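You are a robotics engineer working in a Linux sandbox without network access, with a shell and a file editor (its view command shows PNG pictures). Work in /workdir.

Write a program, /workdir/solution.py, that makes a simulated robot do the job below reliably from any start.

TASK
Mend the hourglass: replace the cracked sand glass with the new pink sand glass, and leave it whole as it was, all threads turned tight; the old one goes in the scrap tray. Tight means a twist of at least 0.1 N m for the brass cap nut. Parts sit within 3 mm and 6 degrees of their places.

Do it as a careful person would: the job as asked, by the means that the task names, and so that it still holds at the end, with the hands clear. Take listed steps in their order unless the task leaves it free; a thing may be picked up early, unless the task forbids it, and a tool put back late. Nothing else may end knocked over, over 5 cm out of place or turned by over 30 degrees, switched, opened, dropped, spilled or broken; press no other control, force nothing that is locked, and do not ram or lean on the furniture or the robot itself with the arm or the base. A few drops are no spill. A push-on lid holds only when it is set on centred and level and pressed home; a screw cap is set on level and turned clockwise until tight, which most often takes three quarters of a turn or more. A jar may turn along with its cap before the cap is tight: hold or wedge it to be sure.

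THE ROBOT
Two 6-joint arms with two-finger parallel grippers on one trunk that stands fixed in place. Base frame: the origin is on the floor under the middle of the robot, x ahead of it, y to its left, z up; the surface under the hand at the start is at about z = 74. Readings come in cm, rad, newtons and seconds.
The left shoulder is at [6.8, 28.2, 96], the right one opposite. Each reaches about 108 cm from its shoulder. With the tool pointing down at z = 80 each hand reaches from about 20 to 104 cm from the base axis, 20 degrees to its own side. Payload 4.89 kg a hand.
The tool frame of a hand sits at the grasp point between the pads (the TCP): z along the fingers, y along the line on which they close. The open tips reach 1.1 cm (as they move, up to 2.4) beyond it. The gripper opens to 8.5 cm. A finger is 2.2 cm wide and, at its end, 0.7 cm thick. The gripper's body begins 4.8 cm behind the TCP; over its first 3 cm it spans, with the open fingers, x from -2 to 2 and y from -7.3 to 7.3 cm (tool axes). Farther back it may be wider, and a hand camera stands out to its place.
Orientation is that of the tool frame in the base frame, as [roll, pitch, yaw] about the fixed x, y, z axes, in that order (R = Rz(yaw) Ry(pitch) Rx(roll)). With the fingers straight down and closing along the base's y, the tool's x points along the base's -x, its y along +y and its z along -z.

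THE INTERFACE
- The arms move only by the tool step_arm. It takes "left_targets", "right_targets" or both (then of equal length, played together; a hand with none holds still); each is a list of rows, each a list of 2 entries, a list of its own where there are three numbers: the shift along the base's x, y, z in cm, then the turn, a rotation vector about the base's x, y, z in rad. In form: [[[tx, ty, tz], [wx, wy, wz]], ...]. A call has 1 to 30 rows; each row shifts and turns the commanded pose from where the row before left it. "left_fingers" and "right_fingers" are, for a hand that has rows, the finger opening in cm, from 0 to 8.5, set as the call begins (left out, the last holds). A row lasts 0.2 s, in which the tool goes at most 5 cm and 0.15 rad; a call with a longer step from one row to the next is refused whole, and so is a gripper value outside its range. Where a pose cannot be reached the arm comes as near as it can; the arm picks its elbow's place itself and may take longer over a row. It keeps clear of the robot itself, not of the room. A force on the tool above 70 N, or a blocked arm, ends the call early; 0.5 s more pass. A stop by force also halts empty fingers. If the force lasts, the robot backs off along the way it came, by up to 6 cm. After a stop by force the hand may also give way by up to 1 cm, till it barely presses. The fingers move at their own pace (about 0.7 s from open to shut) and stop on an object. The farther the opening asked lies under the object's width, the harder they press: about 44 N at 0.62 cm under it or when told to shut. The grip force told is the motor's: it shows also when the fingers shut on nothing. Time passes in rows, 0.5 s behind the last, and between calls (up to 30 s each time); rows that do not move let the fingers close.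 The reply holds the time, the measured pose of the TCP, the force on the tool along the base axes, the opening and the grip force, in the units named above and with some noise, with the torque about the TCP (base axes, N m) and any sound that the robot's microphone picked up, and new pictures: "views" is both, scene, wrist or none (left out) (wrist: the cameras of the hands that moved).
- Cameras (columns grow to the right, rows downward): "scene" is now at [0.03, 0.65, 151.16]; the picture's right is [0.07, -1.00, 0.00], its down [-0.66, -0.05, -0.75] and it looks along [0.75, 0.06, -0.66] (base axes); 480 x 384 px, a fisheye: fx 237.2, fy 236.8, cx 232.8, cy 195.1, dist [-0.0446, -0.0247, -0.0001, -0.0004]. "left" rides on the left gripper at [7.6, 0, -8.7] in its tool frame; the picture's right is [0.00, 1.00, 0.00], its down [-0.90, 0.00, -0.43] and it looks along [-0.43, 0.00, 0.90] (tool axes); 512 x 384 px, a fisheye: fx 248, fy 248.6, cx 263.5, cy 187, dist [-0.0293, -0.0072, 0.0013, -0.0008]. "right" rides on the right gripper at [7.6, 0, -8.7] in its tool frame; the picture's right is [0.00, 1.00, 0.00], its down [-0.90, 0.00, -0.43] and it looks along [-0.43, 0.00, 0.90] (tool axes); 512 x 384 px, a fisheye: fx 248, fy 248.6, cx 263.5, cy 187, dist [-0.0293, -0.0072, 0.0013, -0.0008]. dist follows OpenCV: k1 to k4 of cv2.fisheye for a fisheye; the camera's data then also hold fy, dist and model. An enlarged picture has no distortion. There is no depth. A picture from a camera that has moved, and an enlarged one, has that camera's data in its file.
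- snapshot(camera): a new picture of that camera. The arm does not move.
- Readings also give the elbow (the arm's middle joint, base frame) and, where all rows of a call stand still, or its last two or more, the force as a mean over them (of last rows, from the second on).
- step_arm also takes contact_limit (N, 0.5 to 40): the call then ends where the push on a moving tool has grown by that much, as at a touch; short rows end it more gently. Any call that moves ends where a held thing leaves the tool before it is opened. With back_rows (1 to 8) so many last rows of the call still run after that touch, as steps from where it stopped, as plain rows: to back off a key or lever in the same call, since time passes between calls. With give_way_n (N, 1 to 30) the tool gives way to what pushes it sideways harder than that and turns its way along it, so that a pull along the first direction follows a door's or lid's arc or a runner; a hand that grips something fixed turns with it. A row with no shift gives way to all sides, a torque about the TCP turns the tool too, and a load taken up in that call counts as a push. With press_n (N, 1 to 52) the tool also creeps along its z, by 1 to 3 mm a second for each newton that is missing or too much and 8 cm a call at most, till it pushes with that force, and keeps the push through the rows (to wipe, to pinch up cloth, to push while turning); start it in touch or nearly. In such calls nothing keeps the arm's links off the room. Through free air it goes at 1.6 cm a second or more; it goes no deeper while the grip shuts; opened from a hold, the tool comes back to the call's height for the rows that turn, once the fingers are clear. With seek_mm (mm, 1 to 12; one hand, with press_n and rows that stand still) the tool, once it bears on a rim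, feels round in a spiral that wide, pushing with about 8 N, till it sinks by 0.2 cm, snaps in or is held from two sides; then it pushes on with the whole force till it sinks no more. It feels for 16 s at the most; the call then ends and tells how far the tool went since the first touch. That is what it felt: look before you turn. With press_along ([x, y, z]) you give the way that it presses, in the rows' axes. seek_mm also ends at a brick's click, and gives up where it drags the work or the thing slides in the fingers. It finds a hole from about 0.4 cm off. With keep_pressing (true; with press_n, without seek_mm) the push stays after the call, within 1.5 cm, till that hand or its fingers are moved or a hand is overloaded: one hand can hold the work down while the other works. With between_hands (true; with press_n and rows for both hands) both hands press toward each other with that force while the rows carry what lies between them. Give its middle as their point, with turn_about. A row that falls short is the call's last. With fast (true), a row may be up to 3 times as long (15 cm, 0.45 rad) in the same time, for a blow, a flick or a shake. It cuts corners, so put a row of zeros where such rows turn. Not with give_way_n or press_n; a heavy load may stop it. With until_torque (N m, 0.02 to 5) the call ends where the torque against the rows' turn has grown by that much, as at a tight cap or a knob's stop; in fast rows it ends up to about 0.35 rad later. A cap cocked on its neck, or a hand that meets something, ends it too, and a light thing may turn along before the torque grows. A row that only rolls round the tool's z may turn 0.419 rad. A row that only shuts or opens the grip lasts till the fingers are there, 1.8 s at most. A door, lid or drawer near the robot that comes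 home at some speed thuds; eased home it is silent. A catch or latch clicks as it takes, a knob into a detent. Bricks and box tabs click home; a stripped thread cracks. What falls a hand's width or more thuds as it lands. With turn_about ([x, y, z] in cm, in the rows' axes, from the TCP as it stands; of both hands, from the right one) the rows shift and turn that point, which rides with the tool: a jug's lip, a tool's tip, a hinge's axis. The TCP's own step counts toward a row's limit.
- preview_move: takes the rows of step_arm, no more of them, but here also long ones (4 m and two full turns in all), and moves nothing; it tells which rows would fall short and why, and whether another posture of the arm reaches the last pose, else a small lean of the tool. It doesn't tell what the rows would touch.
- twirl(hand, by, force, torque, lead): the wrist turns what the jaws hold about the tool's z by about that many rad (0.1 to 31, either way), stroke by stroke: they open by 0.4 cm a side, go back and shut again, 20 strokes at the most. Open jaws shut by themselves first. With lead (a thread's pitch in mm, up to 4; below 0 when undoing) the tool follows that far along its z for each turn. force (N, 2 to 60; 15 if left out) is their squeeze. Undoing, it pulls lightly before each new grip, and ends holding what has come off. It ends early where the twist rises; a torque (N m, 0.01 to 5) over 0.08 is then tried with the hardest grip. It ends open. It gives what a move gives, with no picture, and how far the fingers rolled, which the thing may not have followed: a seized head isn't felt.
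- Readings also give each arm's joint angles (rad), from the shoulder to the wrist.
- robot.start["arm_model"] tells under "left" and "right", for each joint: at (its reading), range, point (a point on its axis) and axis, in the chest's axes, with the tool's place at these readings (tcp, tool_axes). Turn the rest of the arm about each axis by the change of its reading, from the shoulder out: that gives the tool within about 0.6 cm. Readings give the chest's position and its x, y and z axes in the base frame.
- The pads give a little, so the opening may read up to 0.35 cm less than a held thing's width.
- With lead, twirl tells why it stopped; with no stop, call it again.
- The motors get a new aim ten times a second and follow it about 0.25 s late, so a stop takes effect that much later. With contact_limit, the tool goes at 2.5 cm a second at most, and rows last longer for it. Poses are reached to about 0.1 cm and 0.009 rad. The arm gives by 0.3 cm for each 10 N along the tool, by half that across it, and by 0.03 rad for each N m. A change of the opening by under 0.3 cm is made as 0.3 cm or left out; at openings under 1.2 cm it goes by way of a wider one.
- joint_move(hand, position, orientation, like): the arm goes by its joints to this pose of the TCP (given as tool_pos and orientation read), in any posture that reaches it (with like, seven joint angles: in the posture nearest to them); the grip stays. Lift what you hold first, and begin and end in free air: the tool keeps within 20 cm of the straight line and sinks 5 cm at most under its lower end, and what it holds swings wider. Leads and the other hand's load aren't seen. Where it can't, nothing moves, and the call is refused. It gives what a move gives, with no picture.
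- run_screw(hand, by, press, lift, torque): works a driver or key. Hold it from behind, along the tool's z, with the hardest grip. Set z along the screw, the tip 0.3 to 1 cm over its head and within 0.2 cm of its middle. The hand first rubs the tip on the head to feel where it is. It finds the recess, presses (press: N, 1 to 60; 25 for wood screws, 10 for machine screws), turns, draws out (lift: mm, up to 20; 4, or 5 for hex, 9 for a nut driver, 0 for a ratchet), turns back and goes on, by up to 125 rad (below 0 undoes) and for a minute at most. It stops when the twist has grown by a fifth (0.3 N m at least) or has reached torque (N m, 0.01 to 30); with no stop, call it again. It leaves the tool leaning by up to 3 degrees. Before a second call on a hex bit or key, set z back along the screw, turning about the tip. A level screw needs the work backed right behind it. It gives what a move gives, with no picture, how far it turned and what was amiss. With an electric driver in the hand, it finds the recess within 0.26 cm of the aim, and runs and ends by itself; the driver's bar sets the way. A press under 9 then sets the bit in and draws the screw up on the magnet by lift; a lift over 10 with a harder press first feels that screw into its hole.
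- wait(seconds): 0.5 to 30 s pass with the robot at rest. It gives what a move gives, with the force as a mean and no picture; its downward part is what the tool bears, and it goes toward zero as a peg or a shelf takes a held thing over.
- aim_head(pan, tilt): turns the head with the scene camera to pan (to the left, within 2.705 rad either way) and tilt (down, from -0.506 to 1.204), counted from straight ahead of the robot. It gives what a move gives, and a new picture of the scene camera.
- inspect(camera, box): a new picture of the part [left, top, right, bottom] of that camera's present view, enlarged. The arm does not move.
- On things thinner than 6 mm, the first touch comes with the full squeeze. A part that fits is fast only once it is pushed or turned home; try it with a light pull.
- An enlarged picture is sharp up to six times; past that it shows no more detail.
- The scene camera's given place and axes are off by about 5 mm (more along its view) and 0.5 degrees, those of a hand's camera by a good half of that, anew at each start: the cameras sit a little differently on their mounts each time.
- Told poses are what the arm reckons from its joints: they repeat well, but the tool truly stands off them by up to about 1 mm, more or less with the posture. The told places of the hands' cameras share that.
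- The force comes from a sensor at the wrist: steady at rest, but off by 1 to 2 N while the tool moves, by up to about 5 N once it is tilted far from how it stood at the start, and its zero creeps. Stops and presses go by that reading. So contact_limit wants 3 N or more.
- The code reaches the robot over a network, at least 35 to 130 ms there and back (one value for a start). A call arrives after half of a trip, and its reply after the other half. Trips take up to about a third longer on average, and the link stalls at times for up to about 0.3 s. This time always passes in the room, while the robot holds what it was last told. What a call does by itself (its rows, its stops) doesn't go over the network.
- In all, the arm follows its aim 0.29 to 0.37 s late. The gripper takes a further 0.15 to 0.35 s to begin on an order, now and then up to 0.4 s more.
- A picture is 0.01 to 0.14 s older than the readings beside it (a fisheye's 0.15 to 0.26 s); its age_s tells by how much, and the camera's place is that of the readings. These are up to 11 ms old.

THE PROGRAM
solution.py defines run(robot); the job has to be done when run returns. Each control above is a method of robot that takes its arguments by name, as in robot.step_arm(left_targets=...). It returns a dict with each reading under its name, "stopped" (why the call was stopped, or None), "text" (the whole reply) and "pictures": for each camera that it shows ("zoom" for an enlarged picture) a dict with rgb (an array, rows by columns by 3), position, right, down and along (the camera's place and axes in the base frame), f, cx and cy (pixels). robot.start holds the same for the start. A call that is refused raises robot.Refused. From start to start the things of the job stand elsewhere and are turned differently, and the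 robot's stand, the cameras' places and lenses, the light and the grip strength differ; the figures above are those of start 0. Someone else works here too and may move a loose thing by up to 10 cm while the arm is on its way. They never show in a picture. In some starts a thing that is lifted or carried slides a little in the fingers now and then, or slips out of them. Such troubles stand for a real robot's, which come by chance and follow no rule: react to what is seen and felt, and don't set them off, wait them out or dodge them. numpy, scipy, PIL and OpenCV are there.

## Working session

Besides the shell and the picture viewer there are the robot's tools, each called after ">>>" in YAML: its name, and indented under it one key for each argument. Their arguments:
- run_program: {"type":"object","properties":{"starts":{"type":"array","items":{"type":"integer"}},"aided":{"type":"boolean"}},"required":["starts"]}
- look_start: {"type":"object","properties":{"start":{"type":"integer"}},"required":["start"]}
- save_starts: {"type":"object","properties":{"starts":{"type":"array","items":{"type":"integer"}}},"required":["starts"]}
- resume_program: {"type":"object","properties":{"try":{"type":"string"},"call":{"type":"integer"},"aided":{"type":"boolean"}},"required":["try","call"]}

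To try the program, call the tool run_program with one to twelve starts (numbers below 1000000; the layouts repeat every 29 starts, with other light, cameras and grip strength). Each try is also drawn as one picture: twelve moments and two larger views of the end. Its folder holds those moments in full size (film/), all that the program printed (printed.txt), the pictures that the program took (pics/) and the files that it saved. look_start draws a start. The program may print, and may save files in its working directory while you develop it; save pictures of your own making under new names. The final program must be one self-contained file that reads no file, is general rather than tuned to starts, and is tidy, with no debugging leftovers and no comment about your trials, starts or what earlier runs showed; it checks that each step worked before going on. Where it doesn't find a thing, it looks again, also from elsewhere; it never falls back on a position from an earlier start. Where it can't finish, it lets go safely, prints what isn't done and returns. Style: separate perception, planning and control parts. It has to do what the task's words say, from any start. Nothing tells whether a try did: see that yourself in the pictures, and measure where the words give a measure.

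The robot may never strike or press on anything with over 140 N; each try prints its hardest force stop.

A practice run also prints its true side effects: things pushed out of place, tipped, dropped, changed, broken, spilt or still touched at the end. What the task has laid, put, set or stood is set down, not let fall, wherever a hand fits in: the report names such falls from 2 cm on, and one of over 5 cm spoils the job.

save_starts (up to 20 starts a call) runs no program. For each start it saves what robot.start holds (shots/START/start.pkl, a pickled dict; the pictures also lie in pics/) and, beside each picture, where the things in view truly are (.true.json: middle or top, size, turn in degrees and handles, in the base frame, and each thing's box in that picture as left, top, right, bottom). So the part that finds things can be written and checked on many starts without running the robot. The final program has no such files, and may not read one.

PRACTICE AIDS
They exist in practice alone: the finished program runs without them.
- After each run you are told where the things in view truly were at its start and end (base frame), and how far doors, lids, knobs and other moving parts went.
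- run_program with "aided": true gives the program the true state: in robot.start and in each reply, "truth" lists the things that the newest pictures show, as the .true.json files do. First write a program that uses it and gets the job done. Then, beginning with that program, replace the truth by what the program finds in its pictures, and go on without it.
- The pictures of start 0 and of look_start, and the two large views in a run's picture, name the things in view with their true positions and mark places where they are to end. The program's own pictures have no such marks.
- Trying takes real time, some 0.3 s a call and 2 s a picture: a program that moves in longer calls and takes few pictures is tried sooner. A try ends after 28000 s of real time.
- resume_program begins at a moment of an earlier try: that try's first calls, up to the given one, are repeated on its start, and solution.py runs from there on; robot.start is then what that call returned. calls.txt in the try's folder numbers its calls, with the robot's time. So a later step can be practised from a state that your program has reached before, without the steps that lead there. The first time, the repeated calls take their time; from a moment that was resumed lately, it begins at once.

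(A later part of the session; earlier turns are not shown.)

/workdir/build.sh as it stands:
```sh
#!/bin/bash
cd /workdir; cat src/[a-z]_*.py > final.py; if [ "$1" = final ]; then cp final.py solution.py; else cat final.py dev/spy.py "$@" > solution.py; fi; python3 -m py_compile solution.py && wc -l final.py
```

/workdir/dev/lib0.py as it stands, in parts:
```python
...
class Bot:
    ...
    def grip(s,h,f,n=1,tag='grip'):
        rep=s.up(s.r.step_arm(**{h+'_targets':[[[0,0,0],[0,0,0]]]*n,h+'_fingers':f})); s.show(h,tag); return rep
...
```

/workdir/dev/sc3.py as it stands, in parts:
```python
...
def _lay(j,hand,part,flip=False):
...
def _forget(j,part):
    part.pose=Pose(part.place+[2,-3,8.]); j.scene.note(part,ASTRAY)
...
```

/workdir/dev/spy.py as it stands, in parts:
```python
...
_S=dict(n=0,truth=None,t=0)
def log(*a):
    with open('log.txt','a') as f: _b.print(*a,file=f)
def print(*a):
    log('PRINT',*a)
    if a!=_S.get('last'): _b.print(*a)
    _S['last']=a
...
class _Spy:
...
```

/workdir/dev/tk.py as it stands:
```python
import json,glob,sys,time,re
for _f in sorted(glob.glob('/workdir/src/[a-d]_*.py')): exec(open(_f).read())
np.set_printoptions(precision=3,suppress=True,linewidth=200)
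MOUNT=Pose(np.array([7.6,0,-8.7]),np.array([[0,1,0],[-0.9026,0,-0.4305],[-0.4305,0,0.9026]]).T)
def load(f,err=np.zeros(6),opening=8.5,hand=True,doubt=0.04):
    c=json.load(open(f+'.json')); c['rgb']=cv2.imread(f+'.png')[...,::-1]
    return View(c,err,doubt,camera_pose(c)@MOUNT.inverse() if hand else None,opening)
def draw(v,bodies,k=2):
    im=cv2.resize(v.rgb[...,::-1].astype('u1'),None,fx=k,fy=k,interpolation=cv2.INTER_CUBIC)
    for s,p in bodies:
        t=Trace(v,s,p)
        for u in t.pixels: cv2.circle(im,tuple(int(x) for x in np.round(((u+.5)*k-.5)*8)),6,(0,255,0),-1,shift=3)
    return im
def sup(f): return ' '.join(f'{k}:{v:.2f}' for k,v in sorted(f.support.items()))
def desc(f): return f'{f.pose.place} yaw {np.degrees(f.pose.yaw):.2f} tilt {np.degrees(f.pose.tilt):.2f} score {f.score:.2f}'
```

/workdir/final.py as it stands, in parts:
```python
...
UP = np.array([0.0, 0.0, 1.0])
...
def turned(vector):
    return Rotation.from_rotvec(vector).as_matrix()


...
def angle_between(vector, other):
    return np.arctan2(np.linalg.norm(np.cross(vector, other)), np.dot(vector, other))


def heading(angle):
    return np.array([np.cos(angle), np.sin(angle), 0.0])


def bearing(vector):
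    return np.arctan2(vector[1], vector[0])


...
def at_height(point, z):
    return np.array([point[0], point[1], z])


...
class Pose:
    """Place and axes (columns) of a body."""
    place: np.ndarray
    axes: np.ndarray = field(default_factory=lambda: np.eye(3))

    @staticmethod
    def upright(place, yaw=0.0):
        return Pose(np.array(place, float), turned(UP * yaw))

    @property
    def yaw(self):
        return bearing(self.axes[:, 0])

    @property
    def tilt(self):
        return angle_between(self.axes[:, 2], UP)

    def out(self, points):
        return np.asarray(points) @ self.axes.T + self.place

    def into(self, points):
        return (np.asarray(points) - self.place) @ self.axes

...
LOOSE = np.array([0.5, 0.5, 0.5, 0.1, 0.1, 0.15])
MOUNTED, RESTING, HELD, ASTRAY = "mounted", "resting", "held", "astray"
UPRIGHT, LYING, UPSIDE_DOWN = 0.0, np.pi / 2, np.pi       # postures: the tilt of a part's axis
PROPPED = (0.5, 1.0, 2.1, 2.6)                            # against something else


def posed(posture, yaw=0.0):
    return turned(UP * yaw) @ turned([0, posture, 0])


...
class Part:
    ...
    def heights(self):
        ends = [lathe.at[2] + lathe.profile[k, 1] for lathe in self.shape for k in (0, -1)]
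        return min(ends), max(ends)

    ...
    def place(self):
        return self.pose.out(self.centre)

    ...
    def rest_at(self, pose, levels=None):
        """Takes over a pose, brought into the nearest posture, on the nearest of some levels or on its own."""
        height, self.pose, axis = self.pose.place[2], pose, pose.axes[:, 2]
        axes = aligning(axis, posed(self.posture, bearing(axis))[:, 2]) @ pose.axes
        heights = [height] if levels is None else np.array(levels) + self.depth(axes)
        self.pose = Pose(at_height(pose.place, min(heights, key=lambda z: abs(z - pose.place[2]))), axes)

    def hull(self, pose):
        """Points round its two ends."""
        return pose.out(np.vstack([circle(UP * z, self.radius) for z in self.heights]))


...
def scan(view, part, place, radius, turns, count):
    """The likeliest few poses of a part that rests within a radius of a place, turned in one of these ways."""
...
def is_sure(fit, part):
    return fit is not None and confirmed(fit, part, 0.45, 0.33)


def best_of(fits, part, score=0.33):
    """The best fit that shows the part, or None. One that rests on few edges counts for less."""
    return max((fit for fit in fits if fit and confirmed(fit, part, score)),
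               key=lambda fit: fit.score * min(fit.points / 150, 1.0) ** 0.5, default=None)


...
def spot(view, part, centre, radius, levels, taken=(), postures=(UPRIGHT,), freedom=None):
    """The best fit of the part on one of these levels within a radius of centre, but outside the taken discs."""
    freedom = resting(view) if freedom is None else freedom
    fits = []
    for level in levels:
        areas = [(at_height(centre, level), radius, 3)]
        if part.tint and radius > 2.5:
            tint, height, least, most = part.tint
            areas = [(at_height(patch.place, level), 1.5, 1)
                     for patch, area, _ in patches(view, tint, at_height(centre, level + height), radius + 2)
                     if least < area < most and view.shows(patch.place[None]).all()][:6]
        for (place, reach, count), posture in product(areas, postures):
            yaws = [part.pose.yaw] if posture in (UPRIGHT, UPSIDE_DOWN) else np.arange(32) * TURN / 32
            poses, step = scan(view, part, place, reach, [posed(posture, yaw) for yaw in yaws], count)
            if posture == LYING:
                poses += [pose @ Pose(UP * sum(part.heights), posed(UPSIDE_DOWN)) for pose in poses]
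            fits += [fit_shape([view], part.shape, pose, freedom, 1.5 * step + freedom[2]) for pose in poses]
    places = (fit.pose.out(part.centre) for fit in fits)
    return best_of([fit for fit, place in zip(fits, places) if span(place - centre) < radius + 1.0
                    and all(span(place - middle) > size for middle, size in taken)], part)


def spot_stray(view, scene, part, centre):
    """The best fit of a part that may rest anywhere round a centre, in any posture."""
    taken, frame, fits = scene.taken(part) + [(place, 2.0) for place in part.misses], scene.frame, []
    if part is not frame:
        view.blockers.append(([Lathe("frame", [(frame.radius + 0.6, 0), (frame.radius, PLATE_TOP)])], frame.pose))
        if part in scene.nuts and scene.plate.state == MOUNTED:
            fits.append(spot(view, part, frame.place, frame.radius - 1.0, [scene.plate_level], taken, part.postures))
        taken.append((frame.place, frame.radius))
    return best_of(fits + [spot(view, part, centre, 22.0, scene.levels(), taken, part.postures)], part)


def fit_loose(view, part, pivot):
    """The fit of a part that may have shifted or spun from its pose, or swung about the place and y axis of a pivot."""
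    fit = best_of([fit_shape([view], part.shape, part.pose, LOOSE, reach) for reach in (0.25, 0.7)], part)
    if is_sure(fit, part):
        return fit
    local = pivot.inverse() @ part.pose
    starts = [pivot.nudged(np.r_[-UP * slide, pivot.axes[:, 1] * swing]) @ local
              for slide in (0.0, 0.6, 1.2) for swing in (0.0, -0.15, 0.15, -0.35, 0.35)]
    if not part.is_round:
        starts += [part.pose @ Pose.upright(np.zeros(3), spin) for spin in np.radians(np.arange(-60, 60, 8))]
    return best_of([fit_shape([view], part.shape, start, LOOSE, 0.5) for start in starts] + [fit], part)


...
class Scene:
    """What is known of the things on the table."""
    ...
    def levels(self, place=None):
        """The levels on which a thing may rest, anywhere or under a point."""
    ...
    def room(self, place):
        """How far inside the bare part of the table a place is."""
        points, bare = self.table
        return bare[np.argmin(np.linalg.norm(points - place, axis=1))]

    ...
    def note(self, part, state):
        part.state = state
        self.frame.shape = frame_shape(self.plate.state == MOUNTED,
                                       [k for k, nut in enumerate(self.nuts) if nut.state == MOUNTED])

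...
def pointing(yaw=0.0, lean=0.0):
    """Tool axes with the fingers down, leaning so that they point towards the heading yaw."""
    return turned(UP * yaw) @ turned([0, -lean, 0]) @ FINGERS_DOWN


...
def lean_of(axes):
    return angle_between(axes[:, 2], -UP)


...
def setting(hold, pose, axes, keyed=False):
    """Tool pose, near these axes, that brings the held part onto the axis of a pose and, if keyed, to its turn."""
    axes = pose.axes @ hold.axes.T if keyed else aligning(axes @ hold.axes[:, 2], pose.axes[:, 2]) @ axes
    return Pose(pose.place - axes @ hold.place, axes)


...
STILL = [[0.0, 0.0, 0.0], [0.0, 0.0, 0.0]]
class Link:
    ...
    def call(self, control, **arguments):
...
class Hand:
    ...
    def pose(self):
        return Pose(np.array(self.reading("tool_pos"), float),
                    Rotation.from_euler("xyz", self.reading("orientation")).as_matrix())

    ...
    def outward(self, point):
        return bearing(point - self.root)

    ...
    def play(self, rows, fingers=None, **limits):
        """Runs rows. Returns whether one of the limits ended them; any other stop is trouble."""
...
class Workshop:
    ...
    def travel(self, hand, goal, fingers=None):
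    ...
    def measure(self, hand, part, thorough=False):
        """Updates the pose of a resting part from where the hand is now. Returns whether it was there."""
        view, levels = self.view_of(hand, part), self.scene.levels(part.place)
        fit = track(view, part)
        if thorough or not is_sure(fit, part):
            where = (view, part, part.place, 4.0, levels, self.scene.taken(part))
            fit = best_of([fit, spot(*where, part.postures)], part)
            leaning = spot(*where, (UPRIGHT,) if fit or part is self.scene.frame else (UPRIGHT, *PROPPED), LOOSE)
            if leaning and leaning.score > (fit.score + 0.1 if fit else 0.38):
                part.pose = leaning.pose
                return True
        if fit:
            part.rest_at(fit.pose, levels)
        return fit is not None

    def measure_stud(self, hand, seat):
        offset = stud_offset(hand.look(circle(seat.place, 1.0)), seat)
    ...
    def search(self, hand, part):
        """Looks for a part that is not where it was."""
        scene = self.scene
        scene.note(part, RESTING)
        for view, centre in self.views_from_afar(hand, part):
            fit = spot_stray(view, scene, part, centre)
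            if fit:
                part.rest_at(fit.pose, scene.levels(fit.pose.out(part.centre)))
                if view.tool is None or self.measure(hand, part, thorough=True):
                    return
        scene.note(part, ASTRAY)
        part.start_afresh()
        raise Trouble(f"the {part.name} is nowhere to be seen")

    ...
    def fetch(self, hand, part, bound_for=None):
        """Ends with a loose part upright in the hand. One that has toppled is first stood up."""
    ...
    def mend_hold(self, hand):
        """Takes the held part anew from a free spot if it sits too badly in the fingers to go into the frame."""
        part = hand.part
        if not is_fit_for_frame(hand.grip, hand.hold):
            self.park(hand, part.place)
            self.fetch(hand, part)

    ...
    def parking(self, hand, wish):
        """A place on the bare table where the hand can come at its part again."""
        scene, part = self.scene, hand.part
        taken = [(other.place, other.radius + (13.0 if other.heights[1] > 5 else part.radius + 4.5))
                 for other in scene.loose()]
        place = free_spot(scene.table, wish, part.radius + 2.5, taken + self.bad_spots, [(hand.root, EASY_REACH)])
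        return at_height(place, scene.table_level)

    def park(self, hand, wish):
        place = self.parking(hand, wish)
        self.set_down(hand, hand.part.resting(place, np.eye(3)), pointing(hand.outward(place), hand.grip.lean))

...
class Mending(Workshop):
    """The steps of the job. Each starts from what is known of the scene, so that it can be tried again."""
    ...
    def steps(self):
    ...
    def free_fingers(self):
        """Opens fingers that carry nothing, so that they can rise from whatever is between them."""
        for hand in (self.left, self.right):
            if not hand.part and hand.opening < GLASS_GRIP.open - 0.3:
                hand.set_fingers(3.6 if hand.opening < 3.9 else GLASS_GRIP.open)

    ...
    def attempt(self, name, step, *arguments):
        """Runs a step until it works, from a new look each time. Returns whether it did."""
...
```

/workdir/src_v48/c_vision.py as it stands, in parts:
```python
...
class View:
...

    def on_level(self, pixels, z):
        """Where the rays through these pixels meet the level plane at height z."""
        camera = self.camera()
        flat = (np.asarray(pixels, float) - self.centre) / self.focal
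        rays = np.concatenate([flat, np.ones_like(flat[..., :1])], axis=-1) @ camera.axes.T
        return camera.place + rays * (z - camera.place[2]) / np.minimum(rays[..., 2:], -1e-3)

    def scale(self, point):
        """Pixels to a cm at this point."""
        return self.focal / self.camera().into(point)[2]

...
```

```bash
cd /workdir && awk '/^\[1238\]/{f=1} /^\[1259\]/{exit} f' runs/048_start110/log.txt | grep -v preview| cut -c1-200 | head -30; cat > /tmp/t2.py <<'E'
exec(open('dev/tk.py').read())
import pickle
d=pickle.load(open('runs/048_start110/state_15.pkl','rb')); err=d['hands']['left'][0]
for f in sorted(glob.glob('runs/048_start110/pics/*_zoom.json'),key=lambda f:int(re.findall(r'(\d+)_zoom',f)[0])):
    n=int(re.findall(r'(\d+)_zoom',f)[0])
    if 905<n<945 or 1225<n<1300: v=load(f[:-5],err); print(n,v.tool.place,int(v.focal))
E
python /tmp/t2.py
```

```text
[1238] find.travel.go l t=2533.2 p=[76.51, 7.82, 98.37] tilt=[ 92. -46.] q6=-0.18 F=[1.3, 0.7, 0.6] Mz=-0.01 w=3.64 g=0.1  
[1240] view_round.look.enlarge ZOOM {'camera': 'left', 'box': [161, 58, 367, 263]}
   FIT base [76.78  7.69 73.96] yaw -7.4 tilt 0.0 d=[ 0.13 -0.1  -0.  ] s=0.05 err= w=3.64 base:0.13 knob:0.02 nut0:0.05 nut1:0.09 nut2:0.02 plate:0.05 post1:0.06
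   FIT base [74.6   7.04 73.97] yaw -9.3 tilt 0.0 d=[-0.13 -0.03  0.01] s=0.18 err= w=3.64 base:0.07 knob:0.25 nut0:0.10 nut1:0.28 nut2:0.19 plate:0.15
   FIT base [74.94  7.18 73.97] yaw -15.3 tilt 0.0 d=[-0.1  -0.05  0.01] s=0.13 err= w=3.64 base:0.16 knob:0.04 nut0:0.25 nut1:0.02 nut2:0.06 plate:0.25
   FIT base [79.93  5.8  73.96] yaw -54.3 tilt 0.0 d=[-0.  0. -0.] s=0.08 err= w=3.64 base:0.01 knob:0.23 nut0:0.21 nut1:0.00 nut2:0.01 plate:0.04 post1:0.02 post2:0.00
   FIT base [74.64  7.14 74.64] yaw -12.9 tilt 0.0 d=[-0.09 -0.01 -0.02] s=0.21 err= w=3.64 base:0.09 knob:0.04 nut0:0.37 nut1:0.07 nut2:0.13 plate:0.40
   FIT base [74.44  7.22 74.67] yaw -12.6 tilt 0.0 d=[ 0.03 -0.01  0.01] s=0.22 err= w=3.64 base:0.06 knob:0.20 nut0:0.31 nut1:0.22 nut2:0.23 plate:0.15
   FIT base [74.68  7.35 74.64] yaw -15.3 tilt 0.0 d=[ 0.04 -0.12 -0.02] s=0.19 err= w=3.64 base:0.07 knob:0.06 nut0:0.39 nut1:0.04 nut2:0.09 plate:0.36
   FIT base [75.85  7.4  74.48] yaw -10.1 tilt 4.8 d=[1.13 0.33 0.52] s=0.42 err= w=3.64 base:0.94 knob:0.11 nut0:0.48 nut1:0.51 nut2:0.49 plate:0.36
   FIT base [75.46  7.02 74.48] yaw -12.3 tilt 3.0 d=[ 0.42 -0.22  0.52] s=0.31 err= w=3.64 base:0.75 knob:0.13 nut0:0.43 nut1:0.08 nut2:0.22 plate:0.60
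   FIT base [79.84  5.7  73.91] yaw -53.6 tilt 0.4 d=[-0.08 -0.09 -0.05] s=0.09 err= w=3.64 base:0.02 knob:0.20 nut0:0.23 nut1:0.00 nut2:0.01 plate:0.07 post1:0.00 post2:0.00
   FIT base [75.39  6.96 74.49] yaw -12.6 tilt 2.8 d=[ 0.66 -0.2  -0.17] s=0.31 err= w=3.64 base:0.73 knob:0.11 nut0:0.42 nut1:0.11 nut2:0.23 plate:0.58
   FIT base [75.19  7.09 74.54] yaw -12.5 tilt 2.0 d=[ 0.78 -0.15 -0.12] s=0.29 err= w=3.64 base:0.20 knob:0.08 nut0:0.37 nut1:0.15 nut2:0.28 plate:0.53
   FIT base [75.22  7.12 74.54] yaw -12.4 tilt 2.1 d=[ 0.57 -0.35 -0.12] s=0.29 err= w=3.64 base:0.17 knob:0.08 nut0:0.38 nut1:0.14 nut2:0.27 plate:0.54
[1244] travel.cross.go l t=2560.2 p=[74.44, 7.12, 98.67] tilt=[-1. -1.] q6=-0.169 F=[1.3, 0.8, 0.4] Mz=-0.01 w=3.64 g=0.1  
[1246] view_round.look.enlarge ZOOM {'camera': 'left', 'box': [162, 79, 364, 281]}
   FIT base [75.85  7.4  74.48] yaw -10.0 tilt 4.9 d=[-0. -0.  0.] s=0.39 err= w=3.64 base:0.13 knob:0.12 nut0:0.43 nut1:0.50 nut2:0.48 plate:0.34
   FIT base [74.62  7.1  73.96] yaw -9.1 tilt 0.0 d=[-0.   -0.04 -0.  ] s=0.21 err= w=3.64 base:0.07 knob:0.29 nut0:0.10 nut1:0.30 nut2:0.18 plate:0.28
   FIT base [74.87  7.23 73.96] yaw -5.1 tilt 0.0 d=[-0.08  0.    0.  ] s=0.16 err= w=3.64 base:0.14 knob:0.08 nut0:0.03 nut1:0.33 nut2:0.06 plate:0.28
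   FIT base [74.59  6.86 73.96] yaw -12.3 tilt 0.0 d=[-0.12  0.04 -0.  ] s=0.19 err= w=3.64 base:0.17 knob:0.14 nut0:0.09 nut1:0.14 nut2:0.40 plate:0.16
   FIT base [75.3   7.26 74.18] yaw -8.5 tilt 2.5 d=[0.68 0.12 0.22] s=0.32 err= w=3.64 base:0.26 knob:0.33 nut0:0.12 nut1:0.44 nut2:0.19 plate:0.61
   FIT base [75.38  7.33 74.22] yaw -8.4 tilt 2.8 d=[0.43 0.1  0.26] s=0.33 err= w=3.64 base:0.30 knob:0.35 nut0:0.14 nut1:0.46 nut2:0.19 plate:0.64
   FIT base [75.52  6.87 74.5 ] yaw -11.2 tilt 3.6 d=[0.81 0.05 0.54] s=0.35 err= w=3.64 base:0.19 knob:0.23 nut0:0.49 nut1:0.18 nut2:0.44 plate:0.33
[1258] pick_up.take.go l t=2576.1 p=[75.67, 7.46, 97.41] tilt=[ 93. -39.] q6=-0.18 F=[0.8, 0.5, 0.5] Mz=0.01 w=3.64 g=0.1  
916 [68.224  2.25  96.783] 484
917 [68.224  2.25  96.773] 1370
923 [  6.499  -1.405 141.721] 905
939 [71.188  5.892 98.317] 519
1236 [74.349  7.833 98.252] 511
1241 [ 66.437  11.73  109.871] 378
1244 [ 66.291   3.993 109.857] 382
1247 [ 72.715  16.527 109.881] 375
1252 [ 74.166  -1.394 109.92 ] 379
1259 [ 81.571  13.292 109.907] 380
1262 [ 64.42    4.916 109.866] 378
1266 [ 63.572  22.907 109.889] 376
1271 [ 65.475 -13.782 109.911] 372
1274 [ 63.077  40.269 109.898] 379
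1284 [ 57.041 -21.204 109.958] 459
1288 [  5.397  -0.015 140.531] 505
```

```bash
cd /workdir && cat > /tmp/t2.py <<'E'
exec(open('dev/tk.py').read())
import pickle
d=pickle.load(open('runs/048_start110/state_15.pkl','rb')); err=d['hands']['left'][0]
for f in sorted(glob.glob('runs/048_start110/pics/*_zoom.json'),key=lambda f:int(re.findall(r'(\d+)_zoom',f)[0])):
    n=int(re.findall(r'(\d+)_zoom',f)[0])
    if 935<n<990 or 1288<n<1400: v=load(f[:-5],err); print(n,v.tool.place,int(v.focal),end=' | ')
E
python /tmp/t2.py
```

```text
939 [71.188  5.892 98.317] 519 | 957 [71.115  5.87  94.36 ] 313 | 966 [  6.499  -1.405 141.721] 915 | 969 [ 68.062  11.034 109.874] 379 | 974 [ 67.97    3.166 109.869] 381 | 979 [ 74.357  15.841 109.863] 375 | 984 [ 75.816  -2.107 109.859] 378 | 1304 [76.578  7.832 98.27 ] 512 | 1310 [74.485  7.137 98.577] 544 | 1328 [75.821  7.535 95.001] 342 | 1342 [  6.581  -1.564 141.827] 913 | 1358 [69.944  6.595 97.987] 520 | 1375 [69.779  6.424 94.316] 312 | 1379 [87.153 10.275 94.557] 311 | 1385 [87.255 10.478 98.979] 512 | 
```

```bash
cd /workdir && cat > /tmp/t3.py <<'E'
exec(open('dev/tk.py').read())
import pickle
d=pickle.load(open('runs/048_start110/state_15.pkl','rb')); err=d['hands']['left'][0]
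s=Scene(73.96); s.note(s.frame,RESTING); fr=s.frame; fr.pose=Pose.upright([75,7,74],np.radians(-11))
for n,w,rad in ((969,8.5,22),(974,8.5,22),(979,8.5,22),(984,8.5,22),(1304,3.6,4),(1310,3.6,4)):
    v=load(f'runs/048_start110/pics/{n}_zoom',err,w)
    for name,kw in (('loose',dict(freedom=LOOSE)),('tilted',dict(postures=(0.07,),freedom=LOOSE))):
        t=time.time(); f=spot(v,fr,np.array([76,7,74.]),rad,[73.96],**kw); print(n,name,f and desc(f),round(time.time()-t,1))
E
python /tmp/t3.py
```

```text
969 loose [75.455  7.214 74.674] yaw -10.05 tilt 3.67 score 0.39 6.9
969 tilted [76.148  6.89  74.494] yaw 109.62 tilt 5.59 score 0.46 15.8
974 loose [75.562  7.068 74.45 ] yaw -9.94 tilt 3.76 score 0.43 7.1
974 tilted [76.133  6.965 74.448] yaw 109.84 tilt 5.56 score 0.51 17.6
979 loose [75.123  7.052 74.064] yaw -11.67 tilt 1.84 score 0.36 7.5
979 tilted [76.083  6.84  74.195] yaw -129.54 tilt 5.27 score 0.42 18.1
984 loose [75.2    6.767 74.16 ] yaw -8.27 tilt 2.26 score 0.36 7.0
984 tilted [76.101  6.971 74.384] yaw 110.06 tilt 5.25 score 0.48 15.9
1304 loose [75.566  7.123 74.518] yaw -11.23 tilt 3.55 score 0.34 5.9
1304 tilted [76.003  7.148 74.47 ] yaw 109.85 tilt 5.18 score 0.43 10.7
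1310 loose [75.543  6.919 74.499] yaw -11.16 tilt 3.63 score 0.34 5.7
1310 tilted [75.989  7.168 74.456] yaw 109.88 tilt 5.18 score 0.44 11.4
```

```bash
cd /workdir && python - <<'E'
def sub(f,a,b):
    s=open(f).read(); assert s.count(a)==1,(f,a,s.count(a)); open(f,'w').write(s.replace(a,b))
d='src/d_finding.py'
sub(d,'''PROPPED = (0.5, 1.0, 2.1, 2.6)                            # against something else
''','''ASKEW = 0.08                                              # with one side on the edge of the board
PROPPED = (0.5, 1.0, 2.1, 2.6)                            # against something else
''')
sub(d,'''    def hull(self, pose):
        """Points round its two ends."""''','''    def seen_at(self, pose, levels):
        """Takes over a measured pose, brought to rest on one of some levels unless it is clearly propped up."""
        self.rest_at(pose, levels)
        if angle_between(pose.axes[:, 2], self.pose.axes[:, 2]) > 0.035 or pose.place[2] > self.pose.place[2] + 1.0:
            self.pose = pose

    def hull(self, pose):
        """Points round its two ends."""''')
sub(d,'''            poses, step = scan(view, part, place, reach, [posed(posture, yaw) for yaw in yaws], count)
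''','''            turns = [posed(posture, yaw) @ turned(UP * (part.pose.yaw - yaw)) for yaw in yaws]
            poses, step = scan(view, part, place, reach, turns, count)
''')
sub(d,'''    return best_of(fits + [spot(view, part, centre, 22.0, scene.levels(), taken, part.postures)], part)
''','''    fits.append(spot(view, part, centre, 22.0, scene.levels(), taken, part.postures))
    if part.is_tall and not is_sure(fits[-1], part):
        fits.append(spot(view, part, centre, 22.0, [scene.table_level], taken, (ASKEW,), LOOSE))
    return best_of(fits, part)
''')
sub(d,'''    @property
    def posture(self):''','''    @property
    def is_tall(self):
        return self.heights[1] > 5

    @property
    def posture(self):''')
sub(d,'''for swing in (0.0, -0.15, 0.15, -0.35, 0.35)]''','''for swing in (0.0, -0.07, 0.07, -0.17, 0.17, -0.35, 0.35)]''')
g='src/g_skills.py'
sub(g,'''            leaning = spot(*where, (UPRIGHT,) if fit or part is self.scene.frame else (UPRIGHT, *PROPPED), LOOSE)
''','''            tilts = () if fit else (ASKEW,) * part.is_tall + PROPPED * (part is not self.scene.frame)
            leaning = spot(*where, (UPRIGHT, *tilts), LOOSE)
''')
sub(g,'''        if fit:
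            part.rest_at(fit.pose, levels)
        return fit is not None
''','''        if fit:
            part.seen_at(fit.pose, levels)
        return fit is not None
''')
sub(g,'''                part.rest_at(fit.pose, scene.levels(fit.pose.out(part.centre)))''','''                part.seen_at(fit.pose, scene.levels(fit.pose.out(part.centre)))''')
sub(g,'''(13.0 if other.heights[1] > 5 else''','''(13.0 if other.is_tall else''')
E
./build.sh; awk 'length>120' final.py; cat > /tmp/t3.py <<'E'
exec(open('dev/tk.py').read())
import pickle
d=pickle.load(open('runs/048_start110/state_15.pkl','rb')); err=d['hands']['left'][0]
s=Scene(73.96); s.note(s.frame,RESTING); fr=s.frame; fr.pose=Pose.upright([75,7,74],np.radians(-11))
for n,w,rad in ((969,8.5,22),(979,8.5,22)):
    v=load(f'runs/048_start110/pics/{n}_zoom',err,w)
    t=time.time(); f=spot_stray(v,s,fr,np.array([76,7,74.])); print(n,f and desc(f),round(time.time()-t,1))
E
python /tmp/t3.py; grep -n "^9[0-9][0-9] " runs/048_start110/calls.txt | sed -n 55,66p; sed -n 860,864p runs/048_start110/calls.txt; grep -n "1455.6\|1503.4\|1505.1" runs/048_start110/calls.txt
```

```text
1874 final.py
969 [76.152  6.898 74.495] yaw -10.30 tilt 5.61 score 0.46 28.1
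979 [76.093  6.82  74.209] yaw -9.68 tilt 5.31 score 0.42 28.7
954:954 1669.0 s preview_move
955:955 1669.1 s preview_move
956:956 1669.2 s preview_move
957:957 1674.0 s step_arm
958:958 1675.1 s wait
959:959 1675.2 s inspect
960:960 1691.7 s step_arm
961:961 1692.9 s aim_head
962:962 1694.0 s wait
963:963 1694.1 s inspect
964:964 1705.0 s preview_move
965:965 1705.1 s preview_move
860 1456.8 s inspect
861 1457.1 s inspect
862 1457.3 s preview_move
863 1458.2 s step_arm
864 1461.3 s step_arm
858:858 1455.6 s step_arm
903:903 1503.4 s step_arm
904:904 1505.1 s step_arm
```

```bash
cd /workdir && tail -n +28 dev/sc3.py; cat > /tmp/sc.py <<'E'
def run(robot):
    j=Mending(_Spy(robot)); s=j.scene; steps=j.steps()
    for st in steps[:3]:
        if not j.attempt(*st): print('FAILED',st[0]); return
    def tr(name): return [(x['centre'],x.get('yaw'),x.get('tilt')) for x in _S['truth'] if name in x['name']]
    def edge(a,b):
        return next(a+(b-a)*t for t in np.linspace(0,1,200) if s.room(a+(b-a)*t)<0)
    def drop(h,part,place,up):
        j.fetch(h,part); j.travel(h,setting(h.hold,Pose(at_height(place,s.board_level+up)),pointing(h.outward(place),lean_of(h.pose.axes))))
        try: h.play([STILL]*4,h.grip.open+0.6)
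        except Trouble as t: log('DROPPED',t)
        j.link.call('wait',seconds=2); j.link.call('inspect',camera=h.name,box=[200,150,330,280])
    if s.frame.pose.place[1]>4:
        h=j.carrier; e=edge(j.work_place,j.home.place); u=heading(bearing(j.home.place-j.work_place))
        for d in (-4.5,-2.0,-0.3,1.5):
            drop(h,s.frame,e+d*u,0.9); T=tr('frame'); t=_S['t']; j.free_fingers()
            ok=j.attempt('frame',j.bring_hourglass_near); print(d,T,ok,round(_S['t']-t),tr('frame'))
            if not ok: return
        print(j.attempt('back',j.put_hourglass_back))
    else:
        h=j.left; g=s.new_glass; j.attempt('cal',j.calibrate,h)
        a=at_height(g.place+[-22,8,0],s.table_level); e=edge(a,at_height(g.place,s.table_level)); u=heading(bearing(g.place-a))
        for d in (-1.0,-0.2):
            drop(h,g,e+d*u,1.5); T=tr('pink'); t=_S['t']; j.free_fingers()
            ok=j.attempt('pink',lambda:(j.fetch(h,g),j.mend_hold(h))); print(d,T,ok,round(_S['t']-t))
            if not ok: return
        j.park(h,a); _lay(j,h,g); _forget(j,g); t=_S['t']; T=tr('pink')
        ok=j.attempt('pink',lambda:(j.fetch(h,g),j.mend_hold(h))); print('lying',T,ok,round(_S['t']-t))
    j.attempt('clear',j.clear_hands)
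E
cat dev/sc_common.py /tmp/sc.py > dev/sc8.py; ./build.sh dev/sc8.py
```

```text
    print(label,ok,round(_S['t']-t),T); return ok
def scenario(j,steps):
    h=j.left; s=j.scene; n=s.new_glass
    def once(f,*a):
        try: f(*a)
        except Trouble as t: print('prep',t); log('TB',' < '.join(f.name for f in _tb.extract_tb(_s.exc_info()[2])[::-1])); j.free_fingers()
    j.attempt('off',j.take_plate_off)
    j.attempt('out',j.take_out,h,n)
    once(_lay,j,h,n); _forget(j,n); _recover(j,h,n,'pink lying')
    f=s.frame.pose.place
    j.attempt('in',j.put_new_glass_in)
1874 final.py
```

>>> run_program:
  starts: [110,12]
  aided: true

```text
start 110: the program ran to its end; ended at 562 s after 308 calls; force stops 0; side effects: none; picture: runs/049_start110/film.png
truly, at the start (base frame, cm): hourglass frame middle [87.1, 10.2, 83.2], turned -92.0 degrees; pink sand glass middle [93.6, 23.0, 81.2], turned -92.0 degrees; hourglass end plate middle [87.1, 10.2, 90.7], turned -92.0 degrees; brass cap nut middle [91.8, 10.0, 91.9], turned -92.0 degrees; brass cap nut middle [84.9, 14.4, 91.9], turned -92.0 degrees; brass cap nut middle [84.6, 6.3, 91.9], turned -92.0 degrees; cracked sand glass middle [87.1, 10.2, 83.0], turned -92.0 degrees; scrap tray top [89.3, -9.9, 75.1], turned -92.0 degrees
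truly, at the end (base frame, cm): hourglass frame middle [87.2, 10.2, 83.2], turned -93.0 degrees; pink sand glass middle [93.6, 23.0, 81.2], turned -92.0 degrees; hourglass end plate middle [87.2, 10.2, 90.7], turned -93.0 degrees; brass cap nut middle [91.9, 9.9, 91.9], turned -93.0 degrees; brass cap nut middle [85.1, 14.4, 91.9], turned -93.0 degrees; brass cap nut middle [84.7, 6.2, 91.9], turned -93.0 degrees; cracked sand glass middle [87.2, 10.2, 83.0], turned -92.0 degrees; scrap tray top [89.3, -9.9, 75.1], turned -92.0 degrees
-4.5 [([73.3, 5.8, 82.9], -89.0, 4)] True 63 [([68.7, 4.1, 82.5], -89.0, 0)]
-2.0 [([75.4, 6.6, 83.0], -84.0, 6)] True 94 [([68.7, 4.0, 82.5], -84.0, 0)]
-0.3 [([77.1, 7.0, 83.1], -79.0, 5)] True 98 [([68.8, 3.9, 82.5], -75.0, 0)]
1.5 [([79.6, 7.7, 83.2], -70.0, 0)] True 71 [([68.8, 3.9, 82.5], -70.0, 0)]
True

start 12: the program ran to its end; ended at 597 s after 370 calls; force stops 0; side effects: none; picture: runs/049_start12/film.png
truly, at the start (base frame, cm): hourglass frame middle [82.5, -1.7, 83.2], turned -88.0 degrees; pink sand glass middle [87.9, 11.6, 81.2], turned -88.0 degrees; hourglass end plate middle [82.5, -1.7, 90.7], turned -88.0 degrees; brass cap nut middle [87.2, -1.5, 91.9], turned -88.0 degrees; brass cap nut middle [80.0, 2.3, 91.9], turned -88.0 degrees; brass cap nut middle [80.3, -5.8, 91.9], turned -88.0 degrees; cracked sand glass middle [82.5, -1.7, 83.0], turned -88.0 degrees; scrap tray top [86.3, -21.5, 75.1], turned -88.0 degrees
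truly, at the end (base frame, cm): hourglass frame middle [64.0, -0.5, 82.5], turned -87.0 degrees; pink sand glass middle [55.5, 36.5, 80.5], turned -8.0 degrees; hourglass end plate middle [64.0, -0.5, 90.0], turned -87.0 degrees; brass cap nut middle [68.7, -0.3, 91.2], turned -87.0 degrees; brass cap nut middle [61.5, 3.5, 91.2], turned -87.0 degrees; brass cap nut middle [61.9, -4.7, 91.2], turned -87.0 degrees; cracked sand glass middle [64.0, -0.5, 82.3], turned -87.0 degrees; scrap tray top [86.3, -21.5, 75.1], turned -88.0 degrees
Trouble in 'pink': the pink glass has left the fingers.
-1.0 [([63.1, 18.3, 76.5], -88.0, 90)] True 149
-0.2 [([63.6, 18.2, 76.5], 92.0, 90)] True 113
lying [([59.6, 34.3, 76.4], 67.0, 90)] True 63
```

```bash
cd /workdir && ./build.sh final && python - <<'E'
import ast,re,collections
src=open('final.py').read(); t=ast.parse(src)
names=collections.Counter(re.findall(r'[A-Za-z_][A-Za-z_0-9]*',src))
defs=set()
for n in ast.walk(t):
    if isinstance(n,(ast.FunctionDef,ast.ClassDef)): defs.add(n.name)
    if isinstance(n,ast.Name) and isinstance(n.ctx,ast.Store): defs.add(n.id)
    if isinstance(n,ast.Attribute) and isinstance(n.ctx,ast.Store): defs.add(n.attr)
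    if isinstance(n,ast.alias): defs.add((n.asname or n.name).split('.')[0])
print('once:',[d for d in defs if names[d]<2])
for f in ast.walk(t):
    if isinstance(f,ast.FunctionDef):
        loads={n.id for n in ast.walk(f) if isinstance(n,ast.Name) and isinstance(n.ctx,ast.Load)}
        stores={n.id for n in ast.walk(f) if isinstance(n,ast.Name) and isinstance(n.ctx,ast.Store)}|{a.arg for a in f.args.args}
        u=stores-loads-{'_','self'}
        if u: print(f.name,u)
        if f.end_lineno-f.lineno>28: print('long',f.name,f.end_lineno-f.lineno)
attrs=collections.Counter(n.attr for n in ast.walk(t) if isinstance(n,ast.Attribute) and isinstance(n.ctx,ast.Load))
print('attr never read',{n.attr for n in ast.walk(t) if isinstance(n,ast.Attribute) and isinstance(n.ctx,ast.Store)}-set(attrs))
print('methods never used',[f.name for c in ast.walk(t) if isinstance(c,ast.ClassDef) for f in c.body if isinstance(f,ast.FunctionDef) and f.name not in attrs and not f.name.startswith('__')])
E
grep -n "open(\|import\|truth\|print(" final.py; grep -n "#" final.py | grep -v "# ---" | cut -c1-150
```

```text
1874 final.py
once: ['__matmul__', 'on_level', 'run']
long fit_shape 32
long insert 32
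attr never read set()
methods never used ['on_level']
5:from dataclasses import dataclass, field, replace
6:from functools import lru_cache
7:from itertools import product
9:import cv2
10:import numpy as np
11:from scipy.spatial.transform import Rotation
1861:                print(f"Trouble in '{name}': {trouble}.")
1872:            print(f"Not done: {', '.join(name for name, *_ in steps[number:])}.")
1874:    print("The hourglass is mended.")
103:# Perception: shapes of the parts
108:GLASS_SEAT = 1.8        # heights over the foot of the frame
112:KNOB_HEIGHT = 1.6       # over the top of the plate
116:THREAD = 0.6            # a nut starts on its thread this high over its seat
213:# Perception: pictures, and fitting shapes to their edges
233:        self.doubt = doubt      # how far off the camera's height may be
335:    support: dict       # for each piece of the shape: the share of its edges that was found
337:    points: int         # how many points of its edges were in sight
377:# Perception: finding the parts
382:UPRIGHT, LYING, UPSIDE_DOWN = 0.0, np.pi / 2, np.pi       # postures: the tilt of a part's axis
383:ASKEW = 0.08                                              # with one side on the edge of the board
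384:PROPPED = (0.5, 1.0, 2.1, 2.6)                            # against something else
399:    tint: tuple = None      # colour of a patch on it, the patch's height, its least and greatest area
401:    misses: list = field(default_factory=list)      # places where it seemed to be, but could not be had
402:    foiled: list = field(default_factory=list)      # tool axes with which the hand did not get at it
779:# Planning
783:FINGER_REACH = 2.42     # of the nearly shut fingers, beyond the TCP
791:    height: float       # over the part's origin, of the point of its axis at which the fingers aim
792:    beyond: float       # how far that point lies beyond the TCP
793:    open: float         # opening on the way in and out
794:    shut: float         # opening asked for to hold it
795:    width: float        # opening that it then reads
796:    stand_off: float    # from how far before the grasp the part is looked at
797:    lean: float = 0.0   # of the hand; below zero its camera is on the upper side
798:    play: float = 0.07  # how far the part may be off that lean when it goes into the frame
799:    sides: tuple = (0.0,)   # angles that may be between the hand's heading and the axis of a lying part
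806:    from_above: Grip = None     # it lies, and is to be laid elsewhere
807:    to_stand_up: Grip = None    # it lies
808:    to_lay_down: Grip = None    # it is upside down
959:# Control: the robot's head and hands
1019:        self.part = self.grip = self.hold = None    # what it carries, how, and that part's pose in the tool frame
1131:# Control: skills that join looking, planning and moving
1134:TABLE_MIDDLE = np.array([76.0, 0.0, 74.0])      # roughly: where to look first
1138:FREE_HEIGHT = 25.0      # over the table: there the empty hand passes over everything
1139:EASY_REACH = 78.0       # from an arm's root: there the hand stands upright with room to spare
1151:    # Moving about
1191:    # Looking
1314:    # Taking
1432:    # Setting down
1554:# The job
1558:STROKE = 5.6            # of the wrist, between two grips
1559:PRESS = 0.46            # the arm gives this much under about 8 N
1560:SEATED = 0.08           # N m
1561:TIGHT = (0.22, 0.2, 0.18, 0.17, 0.16, 0.15, 0.14, 0.14, 0.13, 0.13)     # N m, all well over the 0.1 that is asked
1562:FAINT = 0.2             # a fit that will do for a nut in the shade of the fingers
1573:    # Before and after
1625:    # The nuts
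1780:    # The plate
1794:    # The glasses
1822:    # The course of the work
```

```bash
cd /workdir && python - <<'E'
import re
f='src/c_vision.py'; s=open(f).read()
i=s.index('    def on_level('); j=s.index('    def scale(')
open(f,'w').write(s[:i]+s[j:])
E
grep -n "on_level" -r src dev/*.py | cut -c1-80; ./build.sh final; rm -rf src_v50; cp -r src src_v50; md5sum solution.py
```

```text
1867 final.py
918e5ab6064848c6b208fdc673ed5250  solution.py
```

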